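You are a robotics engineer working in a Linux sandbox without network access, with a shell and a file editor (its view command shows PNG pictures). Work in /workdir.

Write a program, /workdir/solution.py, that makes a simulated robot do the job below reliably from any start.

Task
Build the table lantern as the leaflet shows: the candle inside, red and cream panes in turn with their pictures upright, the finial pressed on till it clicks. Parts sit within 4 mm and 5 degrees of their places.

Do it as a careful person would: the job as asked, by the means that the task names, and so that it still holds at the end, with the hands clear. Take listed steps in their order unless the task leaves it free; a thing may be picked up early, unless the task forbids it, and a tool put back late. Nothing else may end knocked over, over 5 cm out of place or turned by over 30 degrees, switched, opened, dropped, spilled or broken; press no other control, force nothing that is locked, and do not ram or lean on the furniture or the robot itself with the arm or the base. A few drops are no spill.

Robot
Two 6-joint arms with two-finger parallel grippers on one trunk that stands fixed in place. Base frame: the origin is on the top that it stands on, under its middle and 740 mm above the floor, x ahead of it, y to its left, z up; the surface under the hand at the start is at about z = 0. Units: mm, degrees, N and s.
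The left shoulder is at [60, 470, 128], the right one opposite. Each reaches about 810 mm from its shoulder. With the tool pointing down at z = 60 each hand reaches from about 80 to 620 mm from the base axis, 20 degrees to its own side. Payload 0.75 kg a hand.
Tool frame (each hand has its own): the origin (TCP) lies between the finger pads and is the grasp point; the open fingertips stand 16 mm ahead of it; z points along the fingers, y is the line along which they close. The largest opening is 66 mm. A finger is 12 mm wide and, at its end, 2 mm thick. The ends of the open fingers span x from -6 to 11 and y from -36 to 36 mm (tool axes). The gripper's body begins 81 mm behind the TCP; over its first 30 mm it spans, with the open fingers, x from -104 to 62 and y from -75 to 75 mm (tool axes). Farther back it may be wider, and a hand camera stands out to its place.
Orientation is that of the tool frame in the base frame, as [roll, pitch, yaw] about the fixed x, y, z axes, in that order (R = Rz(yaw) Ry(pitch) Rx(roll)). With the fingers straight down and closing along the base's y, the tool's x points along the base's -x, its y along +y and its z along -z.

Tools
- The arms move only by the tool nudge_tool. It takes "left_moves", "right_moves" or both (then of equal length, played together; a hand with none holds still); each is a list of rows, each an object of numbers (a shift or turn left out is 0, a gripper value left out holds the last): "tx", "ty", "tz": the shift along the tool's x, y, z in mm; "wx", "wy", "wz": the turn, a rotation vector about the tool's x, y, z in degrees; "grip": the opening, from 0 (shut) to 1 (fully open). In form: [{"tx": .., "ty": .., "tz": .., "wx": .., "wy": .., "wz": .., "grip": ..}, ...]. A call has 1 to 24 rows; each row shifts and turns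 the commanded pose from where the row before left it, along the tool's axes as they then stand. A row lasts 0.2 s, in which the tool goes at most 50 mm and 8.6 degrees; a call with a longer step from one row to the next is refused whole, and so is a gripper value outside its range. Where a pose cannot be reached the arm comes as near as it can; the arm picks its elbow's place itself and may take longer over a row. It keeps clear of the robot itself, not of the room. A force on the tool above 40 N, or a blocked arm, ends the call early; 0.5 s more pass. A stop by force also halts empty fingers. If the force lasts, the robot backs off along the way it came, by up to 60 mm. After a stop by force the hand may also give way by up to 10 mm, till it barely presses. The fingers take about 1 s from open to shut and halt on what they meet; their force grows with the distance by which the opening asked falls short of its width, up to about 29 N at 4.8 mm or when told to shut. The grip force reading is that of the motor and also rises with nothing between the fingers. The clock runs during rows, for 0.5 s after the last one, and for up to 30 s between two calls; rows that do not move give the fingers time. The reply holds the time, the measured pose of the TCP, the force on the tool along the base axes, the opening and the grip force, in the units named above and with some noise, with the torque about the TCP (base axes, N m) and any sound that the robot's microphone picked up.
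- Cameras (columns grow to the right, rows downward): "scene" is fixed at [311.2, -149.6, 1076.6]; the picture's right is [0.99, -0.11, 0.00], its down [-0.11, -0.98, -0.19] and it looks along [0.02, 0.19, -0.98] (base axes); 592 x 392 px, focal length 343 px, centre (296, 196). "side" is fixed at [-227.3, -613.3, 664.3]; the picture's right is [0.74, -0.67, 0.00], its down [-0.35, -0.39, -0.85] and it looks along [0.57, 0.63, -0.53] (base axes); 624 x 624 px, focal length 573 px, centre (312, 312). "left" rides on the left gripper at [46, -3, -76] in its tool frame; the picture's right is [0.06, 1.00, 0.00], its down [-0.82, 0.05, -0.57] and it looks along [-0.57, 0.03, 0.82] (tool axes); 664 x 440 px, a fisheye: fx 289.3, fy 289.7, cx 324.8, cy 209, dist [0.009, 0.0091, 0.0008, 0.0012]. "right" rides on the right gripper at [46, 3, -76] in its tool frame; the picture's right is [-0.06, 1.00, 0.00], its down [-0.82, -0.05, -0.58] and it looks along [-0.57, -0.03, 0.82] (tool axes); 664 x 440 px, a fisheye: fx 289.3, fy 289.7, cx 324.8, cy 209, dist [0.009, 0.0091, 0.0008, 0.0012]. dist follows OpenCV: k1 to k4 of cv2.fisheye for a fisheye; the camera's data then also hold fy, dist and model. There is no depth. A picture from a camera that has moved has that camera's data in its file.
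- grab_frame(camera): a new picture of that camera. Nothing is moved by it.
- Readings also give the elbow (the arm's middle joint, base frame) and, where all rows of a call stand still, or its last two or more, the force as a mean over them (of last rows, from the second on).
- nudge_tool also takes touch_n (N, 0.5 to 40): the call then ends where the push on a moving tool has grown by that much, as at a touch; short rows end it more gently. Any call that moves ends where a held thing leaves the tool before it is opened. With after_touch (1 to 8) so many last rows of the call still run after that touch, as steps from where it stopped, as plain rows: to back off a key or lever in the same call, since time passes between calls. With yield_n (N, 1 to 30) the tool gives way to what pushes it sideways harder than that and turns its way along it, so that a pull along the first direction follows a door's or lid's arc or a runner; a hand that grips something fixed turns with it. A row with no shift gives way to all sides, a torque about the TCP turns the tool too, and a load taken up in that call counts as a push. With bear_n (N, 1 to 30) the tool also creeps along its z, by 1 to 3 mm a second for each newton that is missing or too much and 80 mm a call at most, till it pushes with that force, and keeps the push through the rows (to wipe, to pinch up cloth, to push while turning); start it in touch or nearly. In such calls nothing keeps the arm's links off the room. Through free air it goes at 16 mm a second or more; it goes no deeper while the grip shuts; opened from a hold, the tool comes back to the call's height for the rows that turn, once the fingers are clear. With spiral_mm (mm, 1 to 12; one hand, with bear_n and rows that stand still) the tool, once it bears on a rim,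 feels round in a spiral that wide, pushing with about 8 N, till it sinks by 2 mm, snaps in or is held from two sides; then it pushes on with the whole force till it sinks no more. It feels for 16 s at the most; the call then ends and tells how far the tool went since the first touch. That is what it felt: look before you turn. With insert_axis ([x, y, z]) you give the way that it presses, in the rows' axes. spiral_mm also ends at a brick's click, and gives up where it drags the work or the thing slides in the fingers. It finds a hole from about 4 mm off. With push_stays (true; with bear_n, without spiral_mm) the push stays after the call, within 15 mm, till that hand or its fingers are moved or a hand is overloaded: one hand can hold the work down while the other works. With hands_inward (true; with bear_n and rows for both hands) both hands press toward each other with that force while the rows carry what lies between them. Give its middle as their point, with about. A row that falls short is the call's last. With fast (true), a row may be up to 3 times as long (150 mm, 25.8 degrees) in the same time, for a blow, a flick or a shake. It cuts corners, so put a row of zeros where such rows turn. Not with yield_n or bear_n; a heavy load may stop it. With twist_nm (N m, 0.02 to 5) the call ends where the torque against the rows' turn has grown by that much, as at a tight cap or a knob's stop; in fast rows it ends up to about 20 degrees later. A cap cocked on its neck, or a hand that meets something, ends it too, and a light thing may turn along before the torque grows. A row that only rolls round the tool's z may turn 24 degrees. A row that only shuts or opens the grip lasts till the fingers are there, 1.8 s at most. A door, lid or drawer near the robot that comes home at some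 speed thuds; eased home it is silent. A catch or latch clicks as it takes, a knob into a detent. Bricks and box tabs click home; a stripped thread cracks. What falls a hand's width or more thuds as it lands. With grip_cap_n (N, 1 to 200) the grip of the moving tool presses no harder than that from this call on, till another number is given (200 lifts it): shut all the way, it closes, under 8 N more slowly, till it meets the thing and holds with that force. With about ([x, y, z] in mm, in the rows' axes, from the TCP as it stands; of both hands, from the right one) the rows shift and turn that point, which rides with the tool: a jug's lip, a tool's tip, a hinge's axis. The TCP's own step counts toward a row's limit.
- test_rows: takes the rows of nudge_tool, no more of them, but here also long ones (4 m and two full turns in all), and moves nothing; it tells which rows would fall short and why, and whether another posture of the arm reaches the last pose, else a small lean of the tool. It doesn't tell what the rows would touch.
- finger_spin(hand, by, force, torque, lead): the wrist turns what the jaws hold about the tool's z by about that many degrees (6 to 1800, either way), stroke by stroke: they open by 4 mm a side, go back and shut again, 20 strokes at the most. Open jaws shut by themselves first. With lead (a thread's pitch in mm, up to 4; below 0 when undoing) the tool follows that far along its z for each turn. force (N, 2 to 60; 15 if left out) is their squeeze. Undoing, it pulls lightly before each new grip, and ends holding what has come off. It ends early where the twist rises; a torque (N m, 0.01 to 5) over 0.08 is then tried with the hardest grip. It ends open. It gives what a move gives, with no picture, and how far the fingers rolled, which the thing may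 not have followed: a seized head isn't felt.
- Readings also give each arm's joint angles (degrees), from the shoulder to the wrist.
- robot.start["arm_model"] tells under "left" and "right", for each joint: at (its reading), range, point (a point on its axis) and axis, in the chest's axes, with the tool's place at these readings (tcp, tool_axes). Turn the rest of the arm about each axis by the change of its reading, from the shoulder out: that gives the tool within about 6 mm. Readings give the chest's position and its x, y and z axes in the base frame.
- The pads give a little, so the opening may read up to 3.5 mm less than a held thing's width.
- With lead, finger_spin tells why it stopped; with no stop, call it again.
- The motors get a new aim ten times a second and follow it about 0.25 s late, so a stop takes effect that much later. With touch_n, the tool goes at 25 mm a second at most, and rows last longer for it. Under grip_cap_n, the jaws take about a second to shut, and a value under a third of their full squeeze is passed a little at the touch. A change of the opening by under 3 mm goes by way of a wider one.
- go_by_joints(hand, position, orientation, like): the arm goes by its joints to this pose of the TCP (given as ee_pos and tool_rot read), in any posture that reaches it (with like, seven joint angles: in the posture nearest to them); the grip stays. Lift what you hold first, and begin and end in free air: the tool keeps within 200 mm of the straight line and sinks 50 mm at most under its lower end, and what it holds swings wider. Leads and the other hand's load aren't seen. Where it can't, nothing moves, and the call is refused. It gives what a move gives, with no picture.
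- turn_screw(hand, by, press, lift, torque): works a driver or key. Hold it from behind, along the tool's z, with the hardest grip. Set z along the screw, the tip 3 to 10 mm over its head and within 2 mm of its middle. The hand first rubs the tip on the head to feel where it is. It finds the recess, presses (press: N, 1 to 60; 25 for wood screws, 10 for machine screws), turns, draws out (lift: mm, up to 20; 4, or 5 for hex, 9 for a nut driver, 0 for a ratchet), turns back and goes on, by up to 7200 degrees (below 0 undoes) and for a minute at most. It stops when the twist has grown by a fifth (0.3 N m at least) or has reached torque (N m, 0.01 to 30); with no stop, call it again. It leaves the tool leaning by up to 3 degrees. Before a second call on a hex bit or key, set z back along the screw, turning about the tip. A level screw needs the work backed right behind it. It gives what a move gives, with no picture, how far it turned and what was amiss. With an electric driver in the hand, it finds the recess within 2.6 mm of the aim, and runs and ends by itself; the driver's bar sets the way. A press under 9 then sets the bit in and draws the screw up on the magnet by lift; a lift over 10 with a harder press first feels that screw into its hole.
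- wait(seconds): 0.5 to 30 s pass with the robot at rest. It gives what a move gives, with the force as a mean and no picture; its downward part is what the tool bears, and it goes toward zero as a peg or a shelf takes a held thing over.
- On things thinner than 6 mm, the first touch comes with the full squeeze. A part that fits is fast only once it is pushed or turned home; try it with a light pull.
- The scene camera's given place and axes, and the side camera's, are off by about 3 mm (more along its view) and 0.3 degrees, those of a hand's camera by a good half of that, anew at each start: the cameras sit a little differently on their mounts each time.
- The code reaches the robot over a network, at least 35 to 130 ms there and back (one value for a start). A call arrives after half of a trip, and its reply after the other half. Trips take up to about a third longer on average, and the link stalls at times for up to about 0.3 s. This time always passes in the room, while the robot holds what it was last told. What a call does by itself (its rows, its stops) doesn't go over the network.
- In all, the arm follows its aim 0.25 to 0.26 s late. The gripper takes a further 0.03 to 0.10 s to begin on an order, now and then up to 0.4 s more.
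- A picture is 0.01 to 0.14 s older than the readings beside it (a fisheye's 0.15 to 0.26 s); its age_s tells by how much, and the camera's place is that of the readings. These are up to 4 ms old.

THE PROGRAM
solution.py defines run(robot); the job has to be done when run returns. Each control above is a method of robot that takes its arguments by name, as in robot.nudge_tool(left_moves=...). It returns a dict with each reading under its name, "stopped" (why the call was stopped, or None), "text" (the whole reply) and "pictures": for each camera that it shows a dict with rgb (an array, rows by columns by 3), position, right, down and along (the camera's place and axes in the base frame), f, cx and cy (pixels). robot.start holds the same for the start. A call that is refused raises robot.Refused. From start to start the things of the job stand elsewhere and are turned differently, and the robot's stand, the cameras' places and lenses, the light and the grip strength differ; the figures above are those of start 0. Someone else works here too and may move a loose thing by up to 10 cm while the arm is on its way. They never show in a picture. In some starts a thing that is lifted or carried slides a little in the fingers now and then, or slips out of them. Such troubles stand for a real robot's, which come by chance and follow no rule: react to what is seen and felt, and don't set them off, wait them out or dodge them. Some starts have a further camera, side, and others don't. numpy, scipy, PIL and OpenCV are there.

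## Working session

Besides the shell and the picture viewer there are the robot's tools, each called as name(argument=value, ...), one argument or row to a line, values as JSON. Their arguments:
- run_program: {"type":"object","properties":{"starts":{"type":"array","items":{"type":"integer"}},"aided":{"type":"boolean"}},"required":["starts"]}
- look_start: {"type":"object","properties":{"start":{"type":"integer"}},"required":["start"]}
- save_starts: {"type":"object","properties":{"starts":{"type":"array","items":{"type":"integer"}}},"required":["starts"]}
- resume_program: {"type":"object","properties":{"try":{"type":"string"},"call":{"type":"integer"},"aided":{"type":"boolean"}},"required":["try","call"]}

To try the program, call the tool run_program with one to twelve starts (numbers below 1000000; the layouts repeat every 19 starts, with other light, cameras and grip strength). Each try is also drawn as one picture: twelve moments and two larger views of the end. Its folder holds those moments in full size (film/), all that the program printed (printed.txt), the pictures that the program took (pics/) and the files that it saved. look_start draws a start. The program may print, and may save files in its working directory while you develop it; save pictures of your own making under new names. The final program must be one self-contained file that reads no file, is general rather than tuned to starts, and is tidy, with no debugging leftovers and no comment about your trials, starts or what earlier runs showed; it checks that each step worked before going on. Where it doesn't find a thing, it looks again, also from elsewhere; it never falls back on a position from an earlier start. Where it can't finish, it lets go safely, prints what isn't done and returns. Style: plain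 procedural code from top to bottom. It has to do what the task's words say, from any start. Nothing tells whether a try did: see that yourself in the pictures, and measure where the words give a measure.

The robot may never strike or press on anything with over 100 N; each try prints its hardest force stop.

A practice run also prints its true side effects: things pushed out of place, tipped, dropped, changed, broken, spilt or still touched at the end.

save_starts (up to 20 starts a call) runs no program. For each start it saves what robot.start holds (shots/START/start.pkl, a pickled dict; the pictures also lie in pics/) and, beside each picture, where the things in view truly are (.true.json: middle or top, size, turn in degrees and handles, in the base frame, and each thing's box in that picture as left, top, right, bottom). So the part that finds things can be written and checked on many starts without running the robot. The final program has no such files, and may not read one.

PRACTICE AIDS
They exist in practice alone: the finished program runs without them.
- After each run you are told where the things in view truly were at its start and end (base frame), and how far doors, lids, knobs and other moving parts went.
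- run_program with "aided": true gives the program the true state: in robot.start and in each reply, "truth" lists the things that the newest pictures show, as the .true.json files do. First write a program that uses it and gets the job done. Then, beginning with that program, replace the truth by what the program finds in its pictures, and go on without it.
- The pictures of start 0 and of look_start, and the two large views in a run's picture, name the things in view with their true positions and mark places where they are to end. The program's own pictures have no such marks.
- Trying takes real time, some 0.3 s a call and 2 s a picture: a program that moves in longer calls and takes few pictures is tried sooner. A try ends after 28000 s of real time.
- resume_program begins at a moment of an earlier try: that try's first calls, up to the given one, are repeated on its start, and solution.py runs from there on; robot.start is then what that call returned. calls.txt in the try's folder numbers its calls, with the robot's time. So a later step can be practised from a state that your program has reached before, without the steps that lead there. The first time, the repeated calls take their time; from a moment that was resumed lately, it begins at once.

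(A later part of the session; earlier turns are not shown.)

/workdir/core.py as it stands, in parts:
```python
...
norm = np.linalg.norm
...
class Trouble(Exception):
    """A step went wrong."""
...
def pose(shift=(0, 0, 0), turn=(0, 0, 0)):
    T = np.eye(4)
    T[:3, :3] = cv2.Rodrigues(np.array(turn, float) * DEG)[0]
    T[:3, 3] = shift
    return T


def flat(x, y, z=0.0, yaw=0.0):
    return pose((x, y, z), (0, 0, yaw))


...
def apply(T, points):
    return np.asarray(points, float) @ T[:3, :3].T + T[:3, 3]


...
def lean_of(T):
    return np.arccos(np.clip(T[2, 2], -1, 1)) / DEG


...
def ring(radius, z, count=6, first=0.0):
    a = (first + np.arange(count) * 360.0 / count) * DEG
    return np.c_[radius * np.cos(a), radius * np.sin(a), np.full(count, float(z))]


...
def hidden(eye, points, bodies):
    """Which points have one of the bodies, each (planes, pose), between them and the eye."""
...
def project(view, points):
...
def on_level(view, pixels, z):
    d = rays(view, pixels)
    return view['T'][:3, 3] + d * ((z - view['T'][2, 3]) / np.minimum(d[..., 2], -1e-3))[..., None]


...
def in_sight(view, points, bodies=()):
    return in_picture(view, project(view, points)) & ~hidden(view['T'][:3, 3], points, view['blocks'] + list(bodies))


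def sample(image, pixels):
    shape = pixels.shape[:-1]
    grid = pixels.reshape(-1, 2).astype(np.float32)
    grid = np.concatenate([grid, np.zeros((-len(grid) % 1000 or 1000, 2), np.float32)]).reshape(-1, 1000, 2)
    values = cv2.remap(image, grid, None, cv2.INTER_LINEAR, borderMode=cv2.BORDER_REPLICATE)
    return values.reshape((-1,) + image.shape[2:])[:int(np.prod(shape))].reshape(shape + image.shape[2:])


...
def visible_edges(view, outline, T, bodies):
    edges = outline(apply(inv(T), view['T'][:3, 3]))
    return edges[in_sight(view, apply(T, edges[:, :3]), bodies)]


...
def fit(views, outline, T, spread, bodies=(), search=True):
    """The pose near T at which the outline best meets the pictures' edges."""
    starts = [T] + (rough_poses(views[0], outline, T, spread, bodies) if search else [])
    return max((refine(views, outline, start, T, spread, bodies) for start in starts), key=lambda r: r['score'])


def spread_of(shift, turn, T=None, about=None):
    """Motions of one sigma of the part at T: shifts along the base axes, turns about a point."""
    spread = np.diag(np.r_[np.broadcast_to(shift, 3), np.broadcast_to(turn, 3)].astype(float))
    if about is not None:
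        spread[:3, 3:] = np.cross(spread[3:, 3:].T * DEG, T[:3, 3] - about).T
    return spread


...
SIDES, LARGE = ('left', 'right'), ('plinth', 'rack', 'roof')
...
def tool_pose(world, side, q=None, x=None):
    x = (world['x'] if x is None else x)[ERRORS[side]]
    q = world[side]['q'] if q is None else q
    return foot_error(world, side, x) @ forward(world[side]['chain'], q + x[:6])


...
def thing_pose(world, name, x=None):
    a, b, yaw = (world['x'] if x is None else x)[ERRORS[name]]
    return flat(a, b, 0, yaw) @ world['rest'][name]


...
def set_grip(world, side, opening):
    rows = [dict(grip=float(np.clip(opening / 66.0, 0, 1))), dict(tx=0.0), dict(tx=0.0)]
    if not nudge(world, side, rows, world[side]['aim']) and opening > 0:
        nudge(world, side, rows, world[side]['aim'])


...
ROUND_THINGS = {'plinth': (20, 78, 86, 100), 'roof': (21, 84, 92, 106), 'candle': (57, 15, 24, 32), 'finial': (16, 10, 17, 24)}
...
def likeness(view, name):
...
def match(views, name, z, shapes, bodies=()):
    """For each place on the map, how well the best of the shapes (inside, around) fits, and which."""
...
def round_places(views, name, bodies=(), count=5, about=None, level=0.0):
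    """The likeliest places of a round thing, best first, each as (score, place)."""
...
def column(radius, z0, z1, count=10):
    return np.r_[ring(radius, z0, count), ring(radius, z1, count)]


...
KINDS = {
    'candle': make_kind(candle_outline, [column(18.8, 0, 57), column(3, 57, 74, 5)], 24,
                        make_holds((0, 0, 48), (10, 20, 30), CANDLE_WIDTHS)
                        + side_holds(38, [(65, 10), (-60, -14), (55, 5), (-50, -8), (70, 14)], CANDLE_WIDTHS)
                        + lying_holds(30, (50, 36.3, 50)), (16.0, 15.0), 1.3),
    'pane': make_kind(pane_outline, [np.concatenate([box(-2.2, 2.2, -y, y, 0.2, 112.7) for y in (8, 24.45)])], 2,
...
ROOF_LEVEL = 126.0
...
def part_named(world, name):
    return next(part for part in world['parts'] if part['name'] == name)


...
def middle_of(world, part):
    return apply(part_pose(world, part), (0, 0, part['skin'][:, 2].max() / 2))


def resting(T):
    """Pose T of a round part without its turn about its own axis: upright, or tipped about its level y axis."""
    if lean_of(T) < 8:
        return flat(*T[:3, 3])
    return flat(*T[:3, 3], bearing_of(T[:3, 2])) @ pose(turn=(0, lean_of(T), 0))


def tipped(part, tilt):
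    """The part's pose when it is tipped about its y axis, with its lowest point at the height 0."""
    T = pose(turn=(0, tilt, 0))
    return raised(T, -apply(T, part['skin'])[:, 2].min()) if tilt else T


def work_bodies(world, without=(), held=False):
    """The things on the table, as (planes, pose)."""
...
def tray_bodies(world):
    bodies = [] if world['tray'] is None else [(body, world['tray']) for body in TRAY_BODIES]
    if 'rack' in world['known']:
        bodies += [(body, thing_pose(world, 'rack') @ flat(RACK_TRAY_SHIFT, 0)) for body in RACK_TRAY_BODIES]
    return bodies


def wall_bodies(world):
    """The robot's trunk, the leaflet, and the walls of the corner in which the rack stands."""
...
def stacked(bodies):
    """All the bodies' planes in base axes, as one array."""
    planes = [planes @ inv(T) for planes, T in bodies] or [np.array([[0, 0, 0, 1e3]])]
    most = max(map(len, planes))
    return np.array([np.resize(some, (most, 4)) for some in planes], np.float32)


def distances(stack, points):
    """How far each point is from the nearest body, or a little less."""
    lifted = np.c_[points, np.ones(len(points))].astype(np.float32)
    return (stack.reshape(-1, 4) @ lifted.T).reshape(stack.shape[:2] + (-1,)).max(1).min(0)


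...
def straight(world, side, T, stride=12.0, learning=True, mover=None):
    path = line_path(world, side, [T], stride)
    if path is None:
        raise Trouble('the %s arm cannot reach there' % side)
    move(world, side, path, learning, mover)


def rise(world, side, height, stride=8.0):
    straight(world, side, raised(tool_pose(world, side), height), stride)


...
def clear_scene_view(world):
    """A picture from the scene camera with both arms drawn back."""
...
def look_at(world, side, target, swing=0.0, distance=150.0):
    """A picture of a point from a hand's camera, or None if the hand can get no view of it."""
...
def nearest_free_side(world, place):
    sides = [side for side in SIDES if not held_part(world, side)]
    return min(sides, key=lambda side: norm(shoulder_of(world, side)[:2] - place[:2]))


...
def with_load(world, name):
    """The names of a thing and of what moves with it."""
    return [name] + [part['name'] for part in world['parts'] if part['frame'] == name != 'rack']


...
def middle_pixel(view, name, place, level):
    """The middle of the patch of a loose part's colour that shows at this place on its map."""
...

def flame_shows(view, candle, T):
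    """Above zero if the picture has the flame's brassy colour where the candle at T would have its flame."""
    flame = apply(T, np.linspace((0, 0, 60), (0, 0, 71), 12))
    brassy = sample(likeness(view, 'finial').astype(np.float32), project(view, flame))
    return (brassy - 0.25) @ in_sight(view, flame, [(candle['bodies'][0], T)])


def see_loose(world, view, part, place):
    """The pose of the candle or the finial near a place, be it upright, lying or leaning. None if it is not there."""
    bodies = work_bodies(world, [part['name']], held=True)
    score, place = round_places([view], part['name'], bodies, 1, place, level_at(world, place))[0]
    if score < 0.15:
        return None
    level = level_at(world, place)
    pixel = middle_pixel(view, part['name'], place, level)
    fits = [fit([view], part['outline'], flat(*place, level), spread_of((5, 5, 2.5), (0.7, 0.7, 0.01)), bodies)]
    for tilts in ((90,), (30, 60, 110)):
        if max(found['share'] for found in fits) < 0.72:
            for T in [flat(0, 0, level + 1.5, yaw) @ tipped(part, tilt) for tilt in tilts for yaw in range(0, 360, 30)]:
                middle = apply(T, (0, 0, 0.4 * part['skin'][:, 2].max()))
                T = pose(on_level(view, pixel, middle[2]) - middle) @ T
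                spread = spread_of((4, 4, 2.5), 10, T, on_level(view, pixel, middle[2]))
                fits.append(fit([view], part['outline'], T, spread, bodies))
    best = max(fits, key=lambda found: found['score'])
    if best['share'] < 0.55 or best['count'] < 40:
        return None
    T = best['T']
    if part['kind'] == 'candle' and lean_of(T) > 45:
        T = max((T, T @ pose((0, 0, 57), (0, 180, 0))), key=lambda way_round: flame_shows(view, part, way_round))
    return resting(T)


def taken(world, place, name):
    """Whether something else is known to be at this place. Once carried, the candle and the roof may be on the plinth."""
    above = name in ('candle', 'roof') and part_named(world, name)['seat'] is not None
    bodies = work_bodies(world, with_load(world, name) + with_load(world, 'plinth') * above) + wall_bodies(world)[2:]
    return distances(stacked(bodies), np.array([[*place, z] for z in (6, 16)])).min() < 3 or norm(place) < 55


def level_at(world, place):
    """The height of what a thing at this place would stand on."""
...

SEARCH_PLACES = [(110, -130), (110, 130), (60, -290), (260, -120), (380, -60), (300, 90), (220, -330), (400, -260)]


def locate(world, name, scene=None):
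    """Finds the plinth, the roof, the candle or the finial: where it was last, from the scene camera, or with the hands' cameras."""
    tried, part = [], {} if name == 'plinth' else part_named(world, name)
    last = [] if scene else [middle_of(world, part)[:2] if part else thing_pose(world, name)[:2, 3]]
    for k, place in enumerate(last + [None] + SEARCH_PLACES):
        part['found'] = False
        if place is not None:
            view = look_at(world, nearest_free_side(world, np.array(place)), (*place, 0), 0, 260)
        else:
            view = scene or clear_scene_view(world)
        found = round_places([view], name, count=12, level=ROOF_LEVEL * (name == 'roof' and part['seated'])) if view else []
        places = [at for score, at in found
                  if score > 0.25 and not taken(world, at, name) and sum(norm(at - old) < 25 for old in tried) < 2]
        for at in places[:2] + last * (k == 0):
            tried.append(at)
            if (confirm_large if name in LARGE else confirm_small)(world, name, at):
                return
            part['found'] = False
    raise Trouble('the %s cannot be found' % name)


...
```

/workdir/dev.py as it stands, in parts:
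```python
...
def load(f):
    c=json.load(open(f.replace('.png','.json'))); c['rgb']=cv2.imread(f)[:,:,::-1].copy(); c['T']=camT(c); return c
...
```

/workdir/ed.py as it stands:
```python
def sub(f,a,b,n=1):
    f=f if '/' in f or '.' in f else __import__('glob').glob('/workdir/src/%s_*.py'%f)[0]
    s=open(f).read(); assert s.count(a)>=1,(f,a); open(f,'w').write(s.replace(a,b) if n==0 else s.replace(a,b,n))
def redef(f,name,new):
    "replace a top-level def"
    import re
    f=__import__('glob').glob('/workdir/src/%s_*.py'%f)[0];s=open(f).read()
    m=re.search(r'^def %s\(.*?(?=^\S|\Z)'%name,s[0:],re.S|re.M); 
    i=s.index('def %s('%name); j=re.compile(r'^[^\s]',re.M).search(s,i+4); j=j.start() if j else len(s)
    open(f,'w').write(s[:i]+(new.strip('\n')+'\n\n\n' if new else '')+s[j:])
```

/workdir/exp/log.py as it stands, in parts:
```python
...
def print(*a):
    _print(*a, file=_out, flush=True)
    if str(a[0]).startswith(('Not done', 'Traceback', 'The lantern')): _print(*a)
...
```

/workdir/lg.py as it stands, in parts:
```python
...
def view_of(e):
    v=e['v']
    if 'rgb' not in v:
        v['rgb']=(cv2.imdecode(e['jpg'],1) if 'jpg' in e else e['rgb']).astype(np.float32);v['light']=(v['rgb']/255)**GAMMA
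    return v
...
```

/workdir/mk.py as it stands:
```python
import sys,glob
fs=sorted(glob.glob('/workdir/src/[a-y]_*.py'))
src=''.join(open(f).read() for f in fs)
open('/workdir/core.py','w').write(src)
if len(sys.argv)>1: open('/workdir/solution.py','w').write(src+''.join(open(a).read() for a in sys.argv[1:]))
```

```bash
cd /workdir && cat > t19.py <<'EOF'
import re,sys
# list the loose fits of a run: picture id, best share, result
for r in sys.argv[1:]:
    last=[];print('##',r)
    for l in open(f'runs/{r}/log.txt'):
        m=re.match(r'\s+fit (\d+) (finial|candle) ([\d.]+) (\d+)',l)
        if m: last.append((float(m[3]),int(m[4]),int(m[1])))
        elif 'confirm_small' in l: last=[];pl=l.split('confirm_small')[1].strip()
        elif 'loose' in l: print(max(last) if last else None,pl,'->',re.sub(r'array|\s+',' ',l.split('loose')[1].strip())[:90])
EOF
python3 t19.py 023_start4 023_start9 | cut -c1-150
```

```text
## 023_start4
(0.86, 183, 10) finial [ 202.5 -127.5] -> finial ( ([ 195.6 , -136.81, 1.01]),  ([0., 0., 1.]))
(0.82, 116, 11) candle [165.  65.] -> candle ( ([158.78, 57.46, -1.07]),  ([0., 0., 1.]))
(0.88, 100, 19) candle [162.5  50. ] -> candle ( ([153.73, 66.93, 18.32]),  ([ 0.4 , -0.92, -0.04]))
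(0.91, 101, 25) candle [140. 150.] -> candle ( ([140.63, 116.39, 16.51]),  ([0.21, 0.98, 0.03]))
(0.92, 100, 31) candle [125.  182.5] -> candle ( ([131.5 , 153.39, 16.01]),  ([-0.01, 1. , 0.04]))
None candle [ 47.5 195. ] -> candle None
None candle [ 137.5 -462.5] -> candle None
(0.94, 103, 39) candle [ 18.65 177.32] -> candle ( ([ 66.65, 198.13, 16.19]),  ([-0.97, -0.23, -0. ]))
(0.82, 118, 45) candle [ 35. 165.] -> candle ( ([ 34.05, 166.98, -0.55]),  ([0., 0., 1.]))
(0.65, 120, 57) finial [280.  177.5] -> finial ( ([266.69, 207.62, 17.64]),  ([0.98, 0. , 0.19]))
(0.66, 80, 59) finial [284.36 207.64] -> finial ( ([281.28, 228.82, 24.66]),  ([ 0.08, -0.97, -0.22]))
(0.66, 82, 61) finial [282.64 211.31] -> finial ( ([277.2 , 218.42, 23.23]),  ([ 0.81, 0.52, -0.27]))
(0.64, 90, 63) finial [291.81 227.73] -> finial ( ([294.63, 247.05, 29.36]),  ([-0.67, 0.39, -0.63]))
(0.8, 50, 65) finial [265.  117.5] -> finial ( ([247.09, 107.13, 18.54]),  ([ 0.43, -0.89, -0.12]))
(0.76, 49, 67) finial [254.92  91.06] -> finial ( ([242.85, 109.3 , 15.23]),  ([ 0.57, -0.82, -0.01]))
(0.78, 49, 69) finial [253.18  94.56] -> finial ( ([245.59, 105.84, 19.08]),  ([ 0.51, -0.84, -0.18]))
(0.88, 26, 71) finial [254.7   90.66] -> finial None
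(0.51, 149, 73) finial [-70.  342.5] -> finial None
(0.57, 148, 74) finial [-97.5 347.5] -> finial None
(0.89, 150, 76) finial [ 147.5 -140. ] -> finial ( ([ 159.48, -143.03, 12.69]),  ([-0.97, 0.25, -0.01]))
(0.86, 184, 82) finial [ 150. -145.] -> finial ( ([ 149.96, -142.67, 0.79]),  ([0., 0., 1.]))
## 023_start9
(0.84, 184, 10) finial [ 72.5 -52.5] -> finial ( ([ 80.55, -49.09, -0.3 ]),  ([0., 0., 1.]))
(0.84, 116, 11) candle [  47.5 -160. ] -> candle ( ([ 54.11, -156.86, -0.88]),  ([0., 0., 1.]))
None finial [ 70.69 -52.68] -> finial None
(0.77, 64, 29) finial [320.  372.5] -> finial ( ([335.07, 386.51, 19.11]),  ([ 0., -1., -0.]))
(0.61, 127, 31) finial [335.08 368.51] -> finial None
(0.76, 82, 33) finial [320.  372.5] -> finial ( ([362.36, 371.89, 22.69]),  ([-0.95, 0.07, -0.29]))
(0.7, 80, 35) finial [345.2  373.19] -> finial ( ([350.31, 370.95, 32.73]),  ([-0.69, 0.26, -0.68]))
(0.76, 51, 37) finial [220. -75.] -> finial ( ([223.89, -64.59, 15.02]),  ([0.78, 0.61, 0.09]))
(0.76, 33, 39) finial [238.01 -53.54] -> finial ( ([228.44, -41.86, 20.57]),  ([-0.38, -0.85, -0.36]))
(0.78, 68, 41) finial [221.58 -57.21] -> finial ( ([227.89, -66.57, 17.71]),  ([ 0.04, 1. , -0.07]))
(0.79, 33, 43) finial [228.55 -48.63] -> finial None
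(0.74, 96, 45) finial [320.  372.5] -> finial ( ([334.76, 386.41, 19.91]),  ([ 0.01, -1. , -0.03]))
(0.38, 140, 47) finial [607.5  55. ] -> finial None
(0.84, 80, 48) finial [334.85 368.42] -> finial ( ([362.09, 363.6 , 25.32]),  ([-0.89, -0. , -0.46]))
```

```bash
cd /workdir && python3 lg.py 023_start4 3 0.75 25n 31n 34n 56n 57 65 && cp v/a.png v/b.png && python3 lg.py 023_start9 3 0.75 26n 27n 28n 29 37 46n
```

```text
(no output)
```

View /workdir/v/b.png

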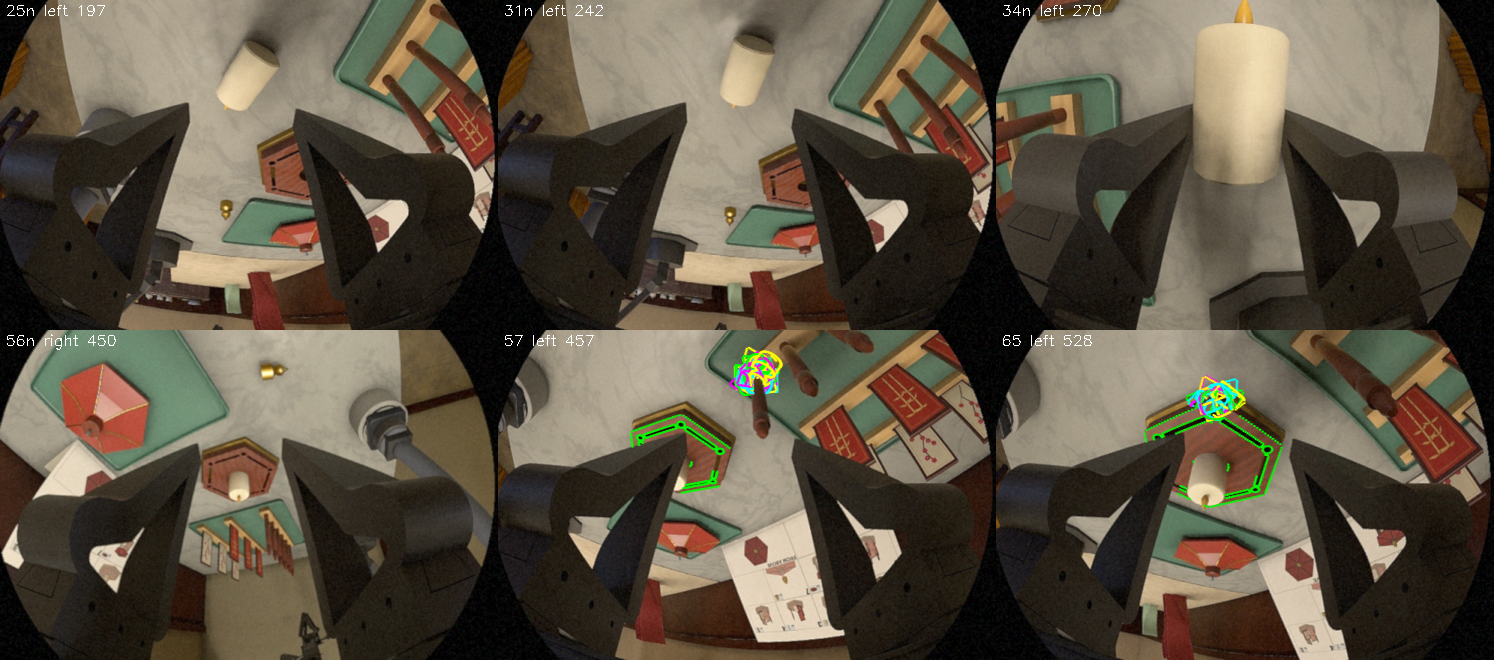

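View /workdir/v/a.png

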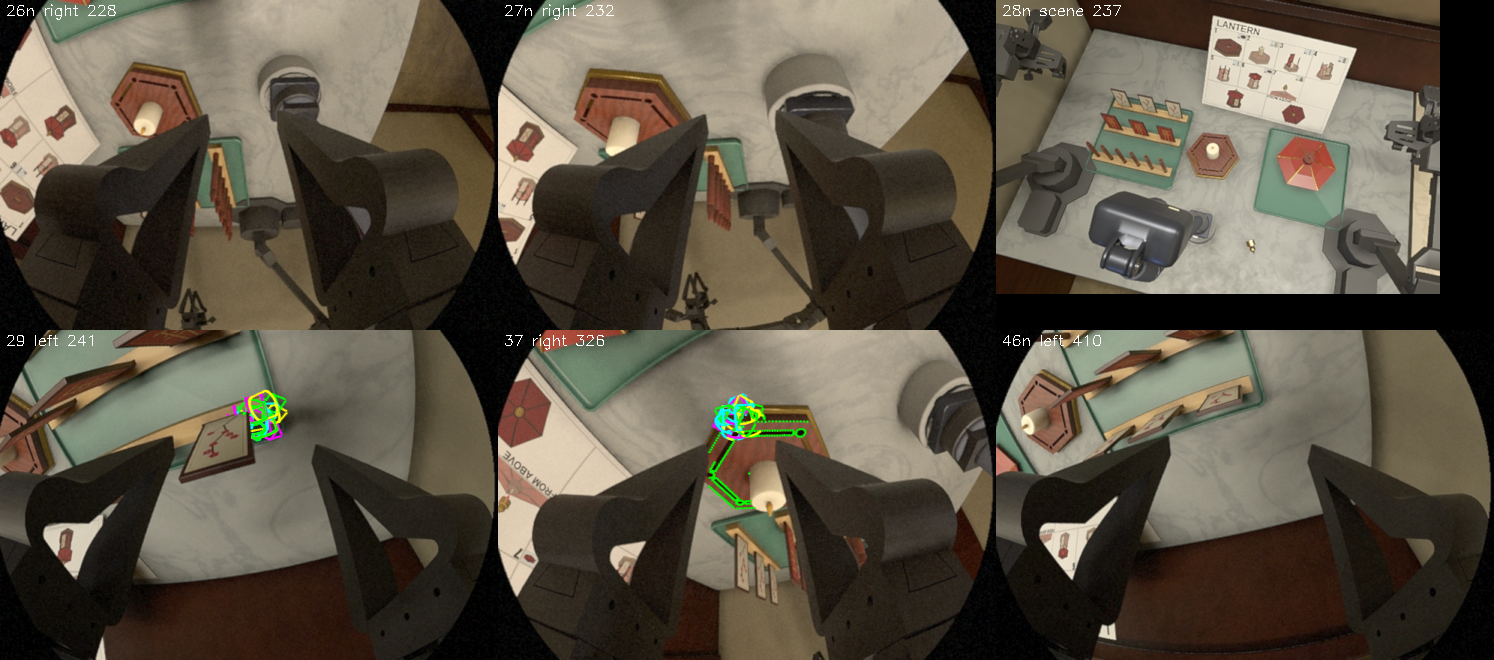

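```bash
cd /workdir && cat > t20.py <<'EOF'
from lg import *
rows=[]
for r in sorted(glob.glob('runs/02[0-3]*')):
    if not os.path.exists(r+'/log.pkl'): continue
    L=pickle.load(open(r+'/log.pkl','rb'))
    for i,e in enumerate(L):
        for n,tn in(('finial','brass finial'),('candle','battery candle')):
            fs=[f for f in e['fits'] if f['name']==n]
            if not fs or abs(fs[0]['spread'][0,0]-5)>1e-6: continue
            f=max(fs,key=lambda f:f['r']['score']);T=f['r']['T'];v=dict(view_of(e),T=f['cam'],blocks=f['blocks'])
            K=KINDS[n];tr=[t for t in e['truth'] or [] if t['name']==tn]
            d=norm(apply(T,(0,0,K['skin'][:,2].max()/2))-tr[0]['centre']) if tr else 999
            bodies=f['bodies'];free=len(visible_edges(v,K['outline'],T,[]))
            pen=distances(stacked(bodies),apply(T,K['skin'])).min()
            core_pts=apply(T,np.concatenate([ring(6 if n=='finial' else 10,z,8) for z in((4,8,12) if n=='finial' else(15,30,45))]))
            fill=sample(likeness(v,n).astype(np.float32),project(v,core_pts)).mean()
            rows.append((d<25,n,r[5:],i,round(lean_of(T)),round(f['r']['share'],2),f['r']['count'],free,round(float(pen)),round(apply(T,K['skin'])[:,2].min()),round(float(fill),2),round(d)))
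for ok in (False,True):
  print(ok,'lean share count free pen low fill d')
  R=[x for x in rows if x[0]==ok]
  if ok: R=[x for x in R if x[4]>8 or x[5]<0.78 or x[6]<0.9*x[7] or x[8]<0 or x[10]<0.6]
  for x in R: print(*x[1:])
print(len(rows))
EOF
python3 t20.py
```

```text
False lean share count free pen low fill d
finial 022_start4 40 80 0.62 116 151 -6 5 0.36 268
finial 022_start4 42 102 0.6 60 150 -7 7 0.64 285
finial 022_start4 44 108 0.77 111 164 -12 4 0.0 172
candle 022_start6 11 141 0.69 98 98 176 -5 0.54 26
finial 023_start4 57 79 0.65 120 151 -7 5 0.39 373
finial 023_start4 59 103 0.65 83 144 -7 9 0.59 376
finial 023_start4 61 106 0.62 65 149 -6 7 0.66 395
finial 023_start4 63 129 0.64 90 151 -7 1 0.76 416
finial 023_start4 65 97 0.8 50 139 -11 4 0.0 255
finial 023_start4 67 90 0.76 49 149 -12 3 0.26 257
finial 023_start4 69 100 0.78 49 142 -11 4 0.04 254
finial 023_start4 71 94 0.88 26 149 -13 4 0.0 253
finial 023_start4 73 97 0.49 148 148 346 3 0.67 584
finial 023_start4 74 99 0.5 150 148 341 3 0.61 583
finial 023_start9 29 90 0.64 98 146 -7 7 0.54 641
finial 023_start9 31 108 0.52 109 159 -7 8 0.16 634
finial 023_start9 33 107 0.76 82 161 -5 5 0.27 651
finial 023_start9 35 133 0.7 80 149 -3 3 0.44 649
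finial 023_start9 37 85 0.76 51 148 -13 3 0.15 282
finial 023_start9 39 111 0.66 86 155 -11 1 0.0 265
finial 023_start9 41 94 0.69 51 144 -12 4 0.15 275
finial 023_start9 43 94 0.79 33 145 -13 4 0.0 278
finial 023_start9 45 92 0.74 96 151 -7 7 0.58 641
finial 023_start9 47 99 0.37 132 134 210 0 0.99 636
finial 023_start9 48 117 0.84 80 151 -5 3 0.02 644
True lean share count free pen low fill d
candle 021_start15 11 0 0.99 114 114 38 3 0.42 5
candle 021_start190 11 0 0.85 118 118 72 0 0.54 3
candle 021_start193 11 0 0.76 118 117 61 -1 0.23 6
candle 021_start197 11 0 0.8 118 118 118 -2 0.45 4
candle 021_start198 11 0 0.81 116 116 108 -1 0.26 7
candle 021_start198 17 0 0.96 114 114 78 -4 0.29 7
candle 022_start1 11 0 0.93 121 121 87 -2 0.44 7
finial 022_start1 40 90 0.89 150 150 115 -1 1.0 6
finial 022_start1 42 90 0.89 150 150 115 -1 1.0 6
finial 022_start1 44 90 0.86 150 150 115 -1 1.0 5
finial 022_start1 46 90 0.89 150 150 115 -1 1.0 6
finial 022_start1 48 90 0.87 150 150 115 -1 1.0 5
finial 022_start1 50 90 0.9 150 150 115 -2 1.0 6
finial 022_start1 52 90 0.89 150 150 115 -1 1.0 6
finial 022_start1 54 90 0.89 150 150 115 -1 1.0 6
candle 022_start14 11 0 0.81 117 117 85 -1 0.5 3
candle 022_start14 16 88 0.91 107 108 87 -3 0.75 3
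candle 022_start14 22 0 0.83 116 116 103 -1 0.44 3
finial 022_start14 34 89 0.84 167 168 39 0 1.0 5
finial 022_start14 40 91 0.89 182 182 34 -1 1.0 4
finial 022_start14 46 91 0.88 182 183 34 -2 1.0 3
finial 022_start14 48 91 0.86 182 182 33 -2 1.0 3
finial 022_start14 54 90 0.96 170 170 111 -1 0.94 9
finial 022_start14 60 91 0.91 172 172 191 0 1.0 11
finial 022_start14 62 89 0.88 171 171 192 1 1.0 11
finial 022_start14 68 90 0.88 171 171 183 0 1.0 11
finial 022_start14 74 90 0.84 172 171 191 0 1.0 11
finial 022_start14 76 89 0.86 170 170 191 1 1.0 12
finial 022_start14 82 90 0.89 171 170 191 0 1.0 12
finial 022_start14 88 90 0.88 168 169 191 1 1.0 11
finial 022_start14 90 91 0.83 170 170 191 0 1.0 11
finial 022_start14 96 90 0.91 172 172 191 0 1.0 11
finial 022_start14 102 90 0.88 172 172 190 0 1.0 11
finial 022_start14 104 90 0.91 171 171 191 0 1.0 11
finial 022_start14 110 90 0.88 171 171 190 0 1.0 11
finial 022_start14 116 90 0.9 172 172 191 0 1.0 11
finial 022_start14 118 90 0.91 171 171 192 0 1.0 11
finial 022_start14 124 90 0.89 172 172 191 0 1.0 12
finial 022_start14 128 89 0.87 148 150 152 -2 1.0 9
candle 022_start16 11 0 0.84 117 117 64 -1 0.34 3
candle 022_start4 11 0 0.85 116 116 86 -1 0.39 6
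candle 022_start4 19 124 0.71 98 98 106 -2 0.79 6
candle 022_start4 22 89 0.84 109 109 114 -3 0.64 6
candle 022_start4 28 0 0.79 114 114 128 -1 0.14 8
finial 022_start4 46 103 0.81 150 150 7 -2 1.0 8
finial 022_start4 48 103 0.85 149 149 6 -1 1.0 7
finial 022_start4 50 103 0.87 150 150 6 -2 1.0 8
finial 022_start4 52 103 0.88 149 149 6 -2 1.0 8
finial 022_start4 54 103 0.85 149 149 6 -1 1.0 7
candle 022_start6 20 0 0.8 116 116 164 0 0.31 4
candle 022_start6 25 89 0.83 107 107 178 -3 0.73 21
candle 022_start6 31 0 0.76 117 117 186 0 0.27 5
finial 022_start6 43 104 0.94 150 150 7 4 1.0 4
finial 022_start6 45 103 0.91 150 150 8 5 1.0 4
finial 022_start6 47 103 0.88 150 150 8 5 1.0 4
finial 022_start6 49 103 0.91 150 150 8 5 1.0 4
finial 022_start6 51 103 0.92 150 150 8 5 1.0 4
finial 022_start6 53 103 0.89 150 150 8 5 1.0 4
finial 022_start6 55 103 0.91 150 150 8 5 1.0 4
finial 022_start6 57 103 0.89 150 150 8 6 1.0 4
finial 023_start1 10 0 0.77 184 184 59 0 1.0 6
candle 023_start1 11 0 0.9 121 121 87 -2 0.44 7
candle 023_start1 19 0 0.77 114 114 119 -1 0.13 7
finial 023_start1 32 90 0.87 149 149 115 -1 1.0 5
finial 023_start1 38 90 0.94 148 148 67 0 1.0 4
candle 023_start16 11 0 0.79 117 117 64 -1 0.35 3
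candle 023_start16 19 90 0.95 106 106 24 -2 0.61 3
candle 023_start16 25 1 0.89 117 117 82 -1 0.27 3
finial 023_start16 37 92 0.87 151 151 24 5 1.0 5
finial 023_start16 43 92 0.89 146 146 53 5 1.0 5
candle 023_start18 11 0 0.83 117 117 107 -1 0.59 4
candle 023_start18 19 0 0.84 116 116 138 0 0.35 5
candle 023_start4 11 0 0.82 116 116 86 -1 0.4 6
candle 023_start4 19 92 0.88 100 100 9 -3 0.59 6
candle 023_start4 25 92 0.91 101 101 70 -2 0.59 6
candle 023_start4 31 92 0.92 100 100 100 -3 0.54 7
candle 023_start4 39 90 0.94 102 102 180 -3 0.35 8
candle 023_start4 45 0 0.82 118 118 184 -1 0.25 7
finial 023_start4 76 91 0.89 147 148 104 0 1.0 4
candle 023_start6 11 0 0.74 116 116 175 1 0.34 5
candle 023_start6 19 92 0.88 104 104 200 -1 0.66 4
candle 023_start6 25 0 0.78 117 117 206 1 0.29 4
candle 023_start9 11 0 0.84 116 117 78 -1 0.31 3
138
```

```bash
cd /workdir && cat > e6.py <<'EOF'
from ed import *
redef('j','flame_shows','''
def brassiness(view, points):
    return sample(likeness(view, 'finial').astype(np.float32), project(view, points))


def flame_shows(view, candle, T):
    """Above zero if the picture has the flame's brassy colour where that of the candle at T would stand out from it."""
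    flame = apply(T, np.linspace((0, 0, 60), (0, 0, 73), 14))
    behind = on_level(view, project(view, flame), -20.0)
    return (brassiness(view, flame) - 0.25) @ in_sight(view, behind, [(candle['bodies'][0], T)])


def may_be(world, view, part, T):
    """Whether a loose part may be at T: inside nothing else, askew only against something, and the finial all brassy."""
    bodies = work_bodies(world, [part['name']]) + tray_bodies(world) + wall_bodies(world)
    room, lean = distances(stacked(bodies), apply(T, part['skin'])).min(), lean_of(T)
    brassy = part['kind'] != 'finial' or brassiness(view, apply(T, column(6, 4, 12))).mean() > 0.7
    return brassy and room > -9 and (room < 10 or lean < 8 or 80 < lean < 110)
''')
redef('j','see_loose','''
def see_loose(world, view, part, place):
    """The pose of the candle or the finial near a place, be it upright, lying or leaning. None if it is not there."""
    bodies = work_bodies(world, [part['name']], held=True)
    score, place = round_places([view], part['name'], bodies, 1, place, level_at(world, place))[0]
    if score < 0.15:
        return None
    level = level_at(world, place)
    pixel = middle_pixel(view, part['name'], place, level)
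    starts, fits = [[(flat(*place, level), spread_of((5, 5, 2.5), (0.7, 0.7, 0.01)))], [], []], []
    for tilt in (90, 30, 60, 110):
        for T in [flat(0, 0, level + 1.5, yaw) @ tipped(part, tilt) for yaw in range(0, 360, 30)]:
            middle = apply(T, (0, 0, 0.4 * part['skin'][:, 2].max()))
            seen = on_level(view, pixel, middle[2])
            T = pose(seen - middle) @ T
            starts[1 if tilt == 90 else 2].append((T, spread_of((4, 4, 2.5), 10, T, seen)))
    for some in starts:
        if not any(found['share'] > 0.72 for found in fits):
            tried = [fit([view], part['outline'], T, spread, bodies) for T, spread in some]
            fits += [found for found in tried if found['share'] > 0.6 and found['count'] > 60 and may_be(world, view, part, found['T'])]
    if not fits:
        return None
    T = max(fits, key=lambda found: found['score'])['T']
    if part['kind'] == 'candle' and lean_of(T) > 45:
        T = max((T, T @ pose((0, 0, 57), (0, 180, 0))), key=lambda way_round: flame_shows(view, part, way_round))
    return resting(T)
''')
sub('j',"SEARCH_PLACES = [(110, -130), (110, 130), (60, -290), (260, -120), (380, -60), (300, 90), (220, -330), (400, -260)]",
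"""SEARCH_PLACES = [(110, -130), (110, 130), (60, -290), (260, -120), (380, -60), (300, 90), (220, -330), (400, -260),
                 (-30, -180), (-30, 200), (90, 290), (480, 60)]


def likely_places(world, view, name):
    \"\"\"Where a picture may show the named thing. Places where known things may have lent their colour come last.\"\"\"
    level = ROOF_LEVEL * (name == 'roof' and part_named(world, name)['seated'])
    z, others = level + ROUND_THINGS[name][0], work_bodies(world, with_load(world, name))

    def lent(at):
        points = on_level(view, project(view, ring(8, z) + (*at, 0)), 0.0)
        return name not in LARGE and hidden(view['T'][:3, 3], points, others).mean() > 0.4

    return sorted([at for score, at in round_places([view], name, count=16, level=level)
                   if score > 0.25 and not taken(world, at, name)], key=lent)""")
redef('j','locate','''
def locate(world, name, scene=None):
    """Finds the plinth, the roof, the candle or the finial: where it was last, from the scene camera, or with the hands' cameras."""
    tried, part = [], {} if name == 'plinth' else part_named(world, name)
    last = [] if scene else [middle_of(world, part)[:2] if part else thing_pose(world, name)[:2, 3]]
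    search = sorted(SEARCH_PLACES, key=lambda place: sum(norm(at - place) for at in last))
    for k, place in enumerate(last + [None] + search):
        part['found'] = False
        if place is not None:
            view = look_at(world, nearest_free_side(world, np.array(place)), (*place, 0), 0, 260)
        else:
            view = scene or clear_scene_view(world)
        places = [at for at in (likely_places(world, view, name) if view else []) if sum(norm(at - old) < 25 for old in tried) < 2]
        for at in places[:2] + last * (k == 0):
            tried.append(at)
            if (confirm_large if name in LARGE else confirm_small)(world, name, at):
                return
            part['found'] = False
    raise Trouble('the %s cannot be found' % name)
''')
EOF
python3 e6.py && python3 mk.py && cat > t21.py <<'EOF'
from lg import *
# flame direction on logged pictures of a lying candle
for r in sorted(glob.glob('runs/02[0-3]*')):
    if not os.path.exists(r+'/log.pkl'): continue
    L=pickle.load(open(r+'/log.pkl','rb'))
    for i,e in enumerate(L):
        fs=[f for f in e['fits'] if f['name']=='candle']
        if not fs or abs(fs[0]['spread'][0,0]-5)>1e-6: continue
        f=max(fs,key=lambda f:f['r']['score']);T=f['r']['T'];v=dict(view_of(e),T=f['cam'],blocks=f['blocks'])
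        if lean_of(T)<45: continue
        tr=[t for t in e['truth'] or [] if t['name']=='battery candle'][0]
        print(r,i,[(round(float(flame_shows(v,KINDS['candle'],X)),1),round(norm(apply(X,(0,0,37.5))-tr['centre']))) for X in (T,T@pose((0,0,57),(0,180,0)))])
EOF
python3 t21.py
```

```text
runs/022_start14 16 [(7.4, 3), (-0.8, 16)]
runs/022_start4 19 [(0.0, 6), (0.0, 20)]
runs/022_start4 22 [(5.2, 6), (0.0, 23)]
runs/022_start6 11 [(0.0, 27), (0.0, 12)]
runs/022_start6 25 [(-2.5, 22), (10.4, 5)]
runs/023_start16 19 [(9.0, 3), (-1.2, 16)]
runs/023_start4 19 [(0.2, 6), (-2.2, 21)]
runs/023_start4 25 [(2.0, 6), (-0.9, 18)]
runs/023_start4 31 [(1.0, 7), (-0.4, 19)]
runs/023_start4 39 [(8.5, 8), (-3.5, 11)]
runs/023_start6 19 [(10.0, 3), (-3.2, 21)]
```

```bash
cd /workdir && cat > e6.py <<'EOF'
from ed import *
redef('j','may_be','''
def may_be(world, view, part, T):
    """Whether a loose part may be at T: inside nothing else, askew only against something, and the finial all brassy."""
    work, skin, lean = work_bodies(world, [part['name']]), apply(T, part['skin']), lean_of(T)
    propped = distances(stacked(work + tray_bodies(world) + wall_bodies(world)), skin).min() < 10
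    brassy = part['kind'] != 'finial' or brassiness(view, apply(T, column(6, 4, 12))).mean() > 0.7
    return brassy and distances(stacked(work), skin).min() > -5 and (propped or lean < 8 or 80 < lean < 110)
''')
EOF
python3 e6.py && python3 mk.py exp/drop.py exp/log.py && sed -i 's/if ok: R=.*/if ok: R=[x for x in R if x[1]=="finial" and x[10]<0.97]/' t20.py && python3 t20.py | sed -n '/True/,$p'; grep -B8 -A3 "fell short" runs/023_start9/log.txt | cut -c1-200
```

```text
True lean share count free pen low fill d
finial 022_start14 54 90 0.96 170 170 111 -1 0.94 9
finial 022_start6 10 0 0.88 197 197 25 8 0.96 5
138
 103.7   travel right [  54. -157.  117.] [ 4.52 -0.58  0.88] [ 92. -10. 124.  -3.  56.  18.]
    tray [ 228.97 -277.92    0.16]
     fit 15 candle 0.89 120 [-0.13 -0.14  0.03  0.27 -0.06  0.  ]
    tray [ 230.62 -278.27   -0.03]
     fit 16 candle 0.84 116 [ 0.19 -0.14  0.74  0.17  0.11  0.02]
 113.5   settle [-0.45 -0.16  0.6 ] [-0.06 -0.18  0.23]
 115.1   grip right 0 36.2
     fit 17 candle 0.82 89 [ 0.37 -0.32  0.54  0.26  0.01 -0.  ]
Trying again: the right arm was held up (it fell short).
 121.9 == mount candle
 125.3   travel right [230.  15.  92.] [-5.77  2.82 -4.91] [72. 29. 77. -2. 66. 18.]
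     fit 18 candle 0.93 92 [ 0.08  0.02 -0.01  0.13 -0.32 -0.  ]
```

```bash
cd /workdir && cat > t22.py <<'EOF'
import re,glob,numpy as np
for r in sorted(glob.glob('runs/019*')+glob.glob('runs/02[01]*')):
    cur=None;seen=set();out=[]
    for l in open(r+'/log.txt'):
        m=re.search(r'== mount (.*)',l)
        if m: cur=m[1]
        m=re.search(r'in hand \[(.*?)\]',l)
        if m and cur not in seen:
            seen.add(cur);v=np.array(m[1].split(),float)
            if abs(v[2])>2.2: out.append('%s z%.1f x%.1f p%.1f'%(cur,v[2],v[0],v[4]))
    print(r[5:],out)
EOF
python3 t22.py
```

```text
019_start1 ['red pane 3 z-7.0 x-0.4 p-0.1']
019_start11 []
019_start13 []
019_start14 ['cream pane 1 z-2.7 x-0.1 p0.1']
019_start15 []
019_start16 []
019_start17 ['red pane 3 z-5.3 x0.8 p-0.7', 'post 2 z-2.7 x4.1 p-2.7']
019_start18 ['red pane 2 z-6.7 x4.8 p-2.2']
019_start4 []
019_start5 ['red pane 3 z-6.3 x-0.2 p0.1']
019_start6 ['red pane 3 z-6.3 x0.3 p0.1', 'cream pane 1 z-6.9 x0.3 p-0.1']
019_start8 []
020_start190 ['red pane 2 z-4.2 x-0.6 p0.2', 'red pane 3 z-2.7 x-0.1 p-0.1', 'red pane 1 z-5.6 x-0.3 p0.3', 'cream pane 3 z-4.2 x-0.1 p0.1']
020_start191 []
020_start192 ['candle z-6.0 x0.6 p-0.5']
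020_start193 ['red pane 3 z-6.8 x-0.2 p0.2', 'red pane 2 z-5.4 x-0.1 p0.0', 'roof z-4.1 x0.2 p-0.2']
020_start194 []
020_start195 []
020_start196 ['red pane 1 z-3.7 x5.5 p-2.8']
020_start197 ['cream pane 1 z-2.8 x1.2 p-0.2']
020_start198 ['red pane 1 z-3.9 x6.6 p-3.4', 'cream pane 3 z-3.8 x0.1 p0.1', 'roof z-6.1 x0.6 p-0.3']
020_start199 []
020_start200 []
020_start201 []
021_start106 []
021_start15 []
021_start190 ['cream pane 2 z-5.2 x-1.4 p0.9', 'cream pane 1 z-6.1 x1.5 p-0.6']
021_start193 []
021_start197 []
021_start198 ['red pane 3 z-6.9 x-0.4 p0.3', 'cream pane 2 z-5.0 x0.2 p-0.1', 'cream pane 1 z-6.7 x1.5 p-0.5', 'roof z-7.2 x0.0 p0.1']
```

```bash
cd /workdir && cat > exp/fuss.py <<'EOF'


# ---- practice only: whole job, with the finial fumbled at its last lift and left unpressed at first
def fumble(world, part, rng, tilt):
    side = part['frame']
    straight(world, side, tool_pose(world, side) @ pose(turn=(rng.choice([-1, 1]) * rng.uniform(8, 18), -tilt, 0)), 12, False)
    set_grip(world, side, 66); set_grip(world, side, 0)
    rise(world, side, 10)
_lift, _press, _todo = lift_off, press_home, {'drop': 1, 'press': 1}
def lift_off(world, part):
    _lift(world, part)
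    rng = np.random.default_rng(int(abs(world['robot'].start['right_ee_pos'][0]) * 10))
    if part['name'] == 'finial' and part_named(world, 'roof')['seated'] and _todo.pop('drop', 0):
        part['carried'] = 7.5
        fumble(world, part, rng, 20)
def press_home(world, side):
    if not _todo.pop('press', 0):
        _press(world, side)
EOF
python3 mk.py exp/fuss.py exp/log.py
```

```text
(no output)
```

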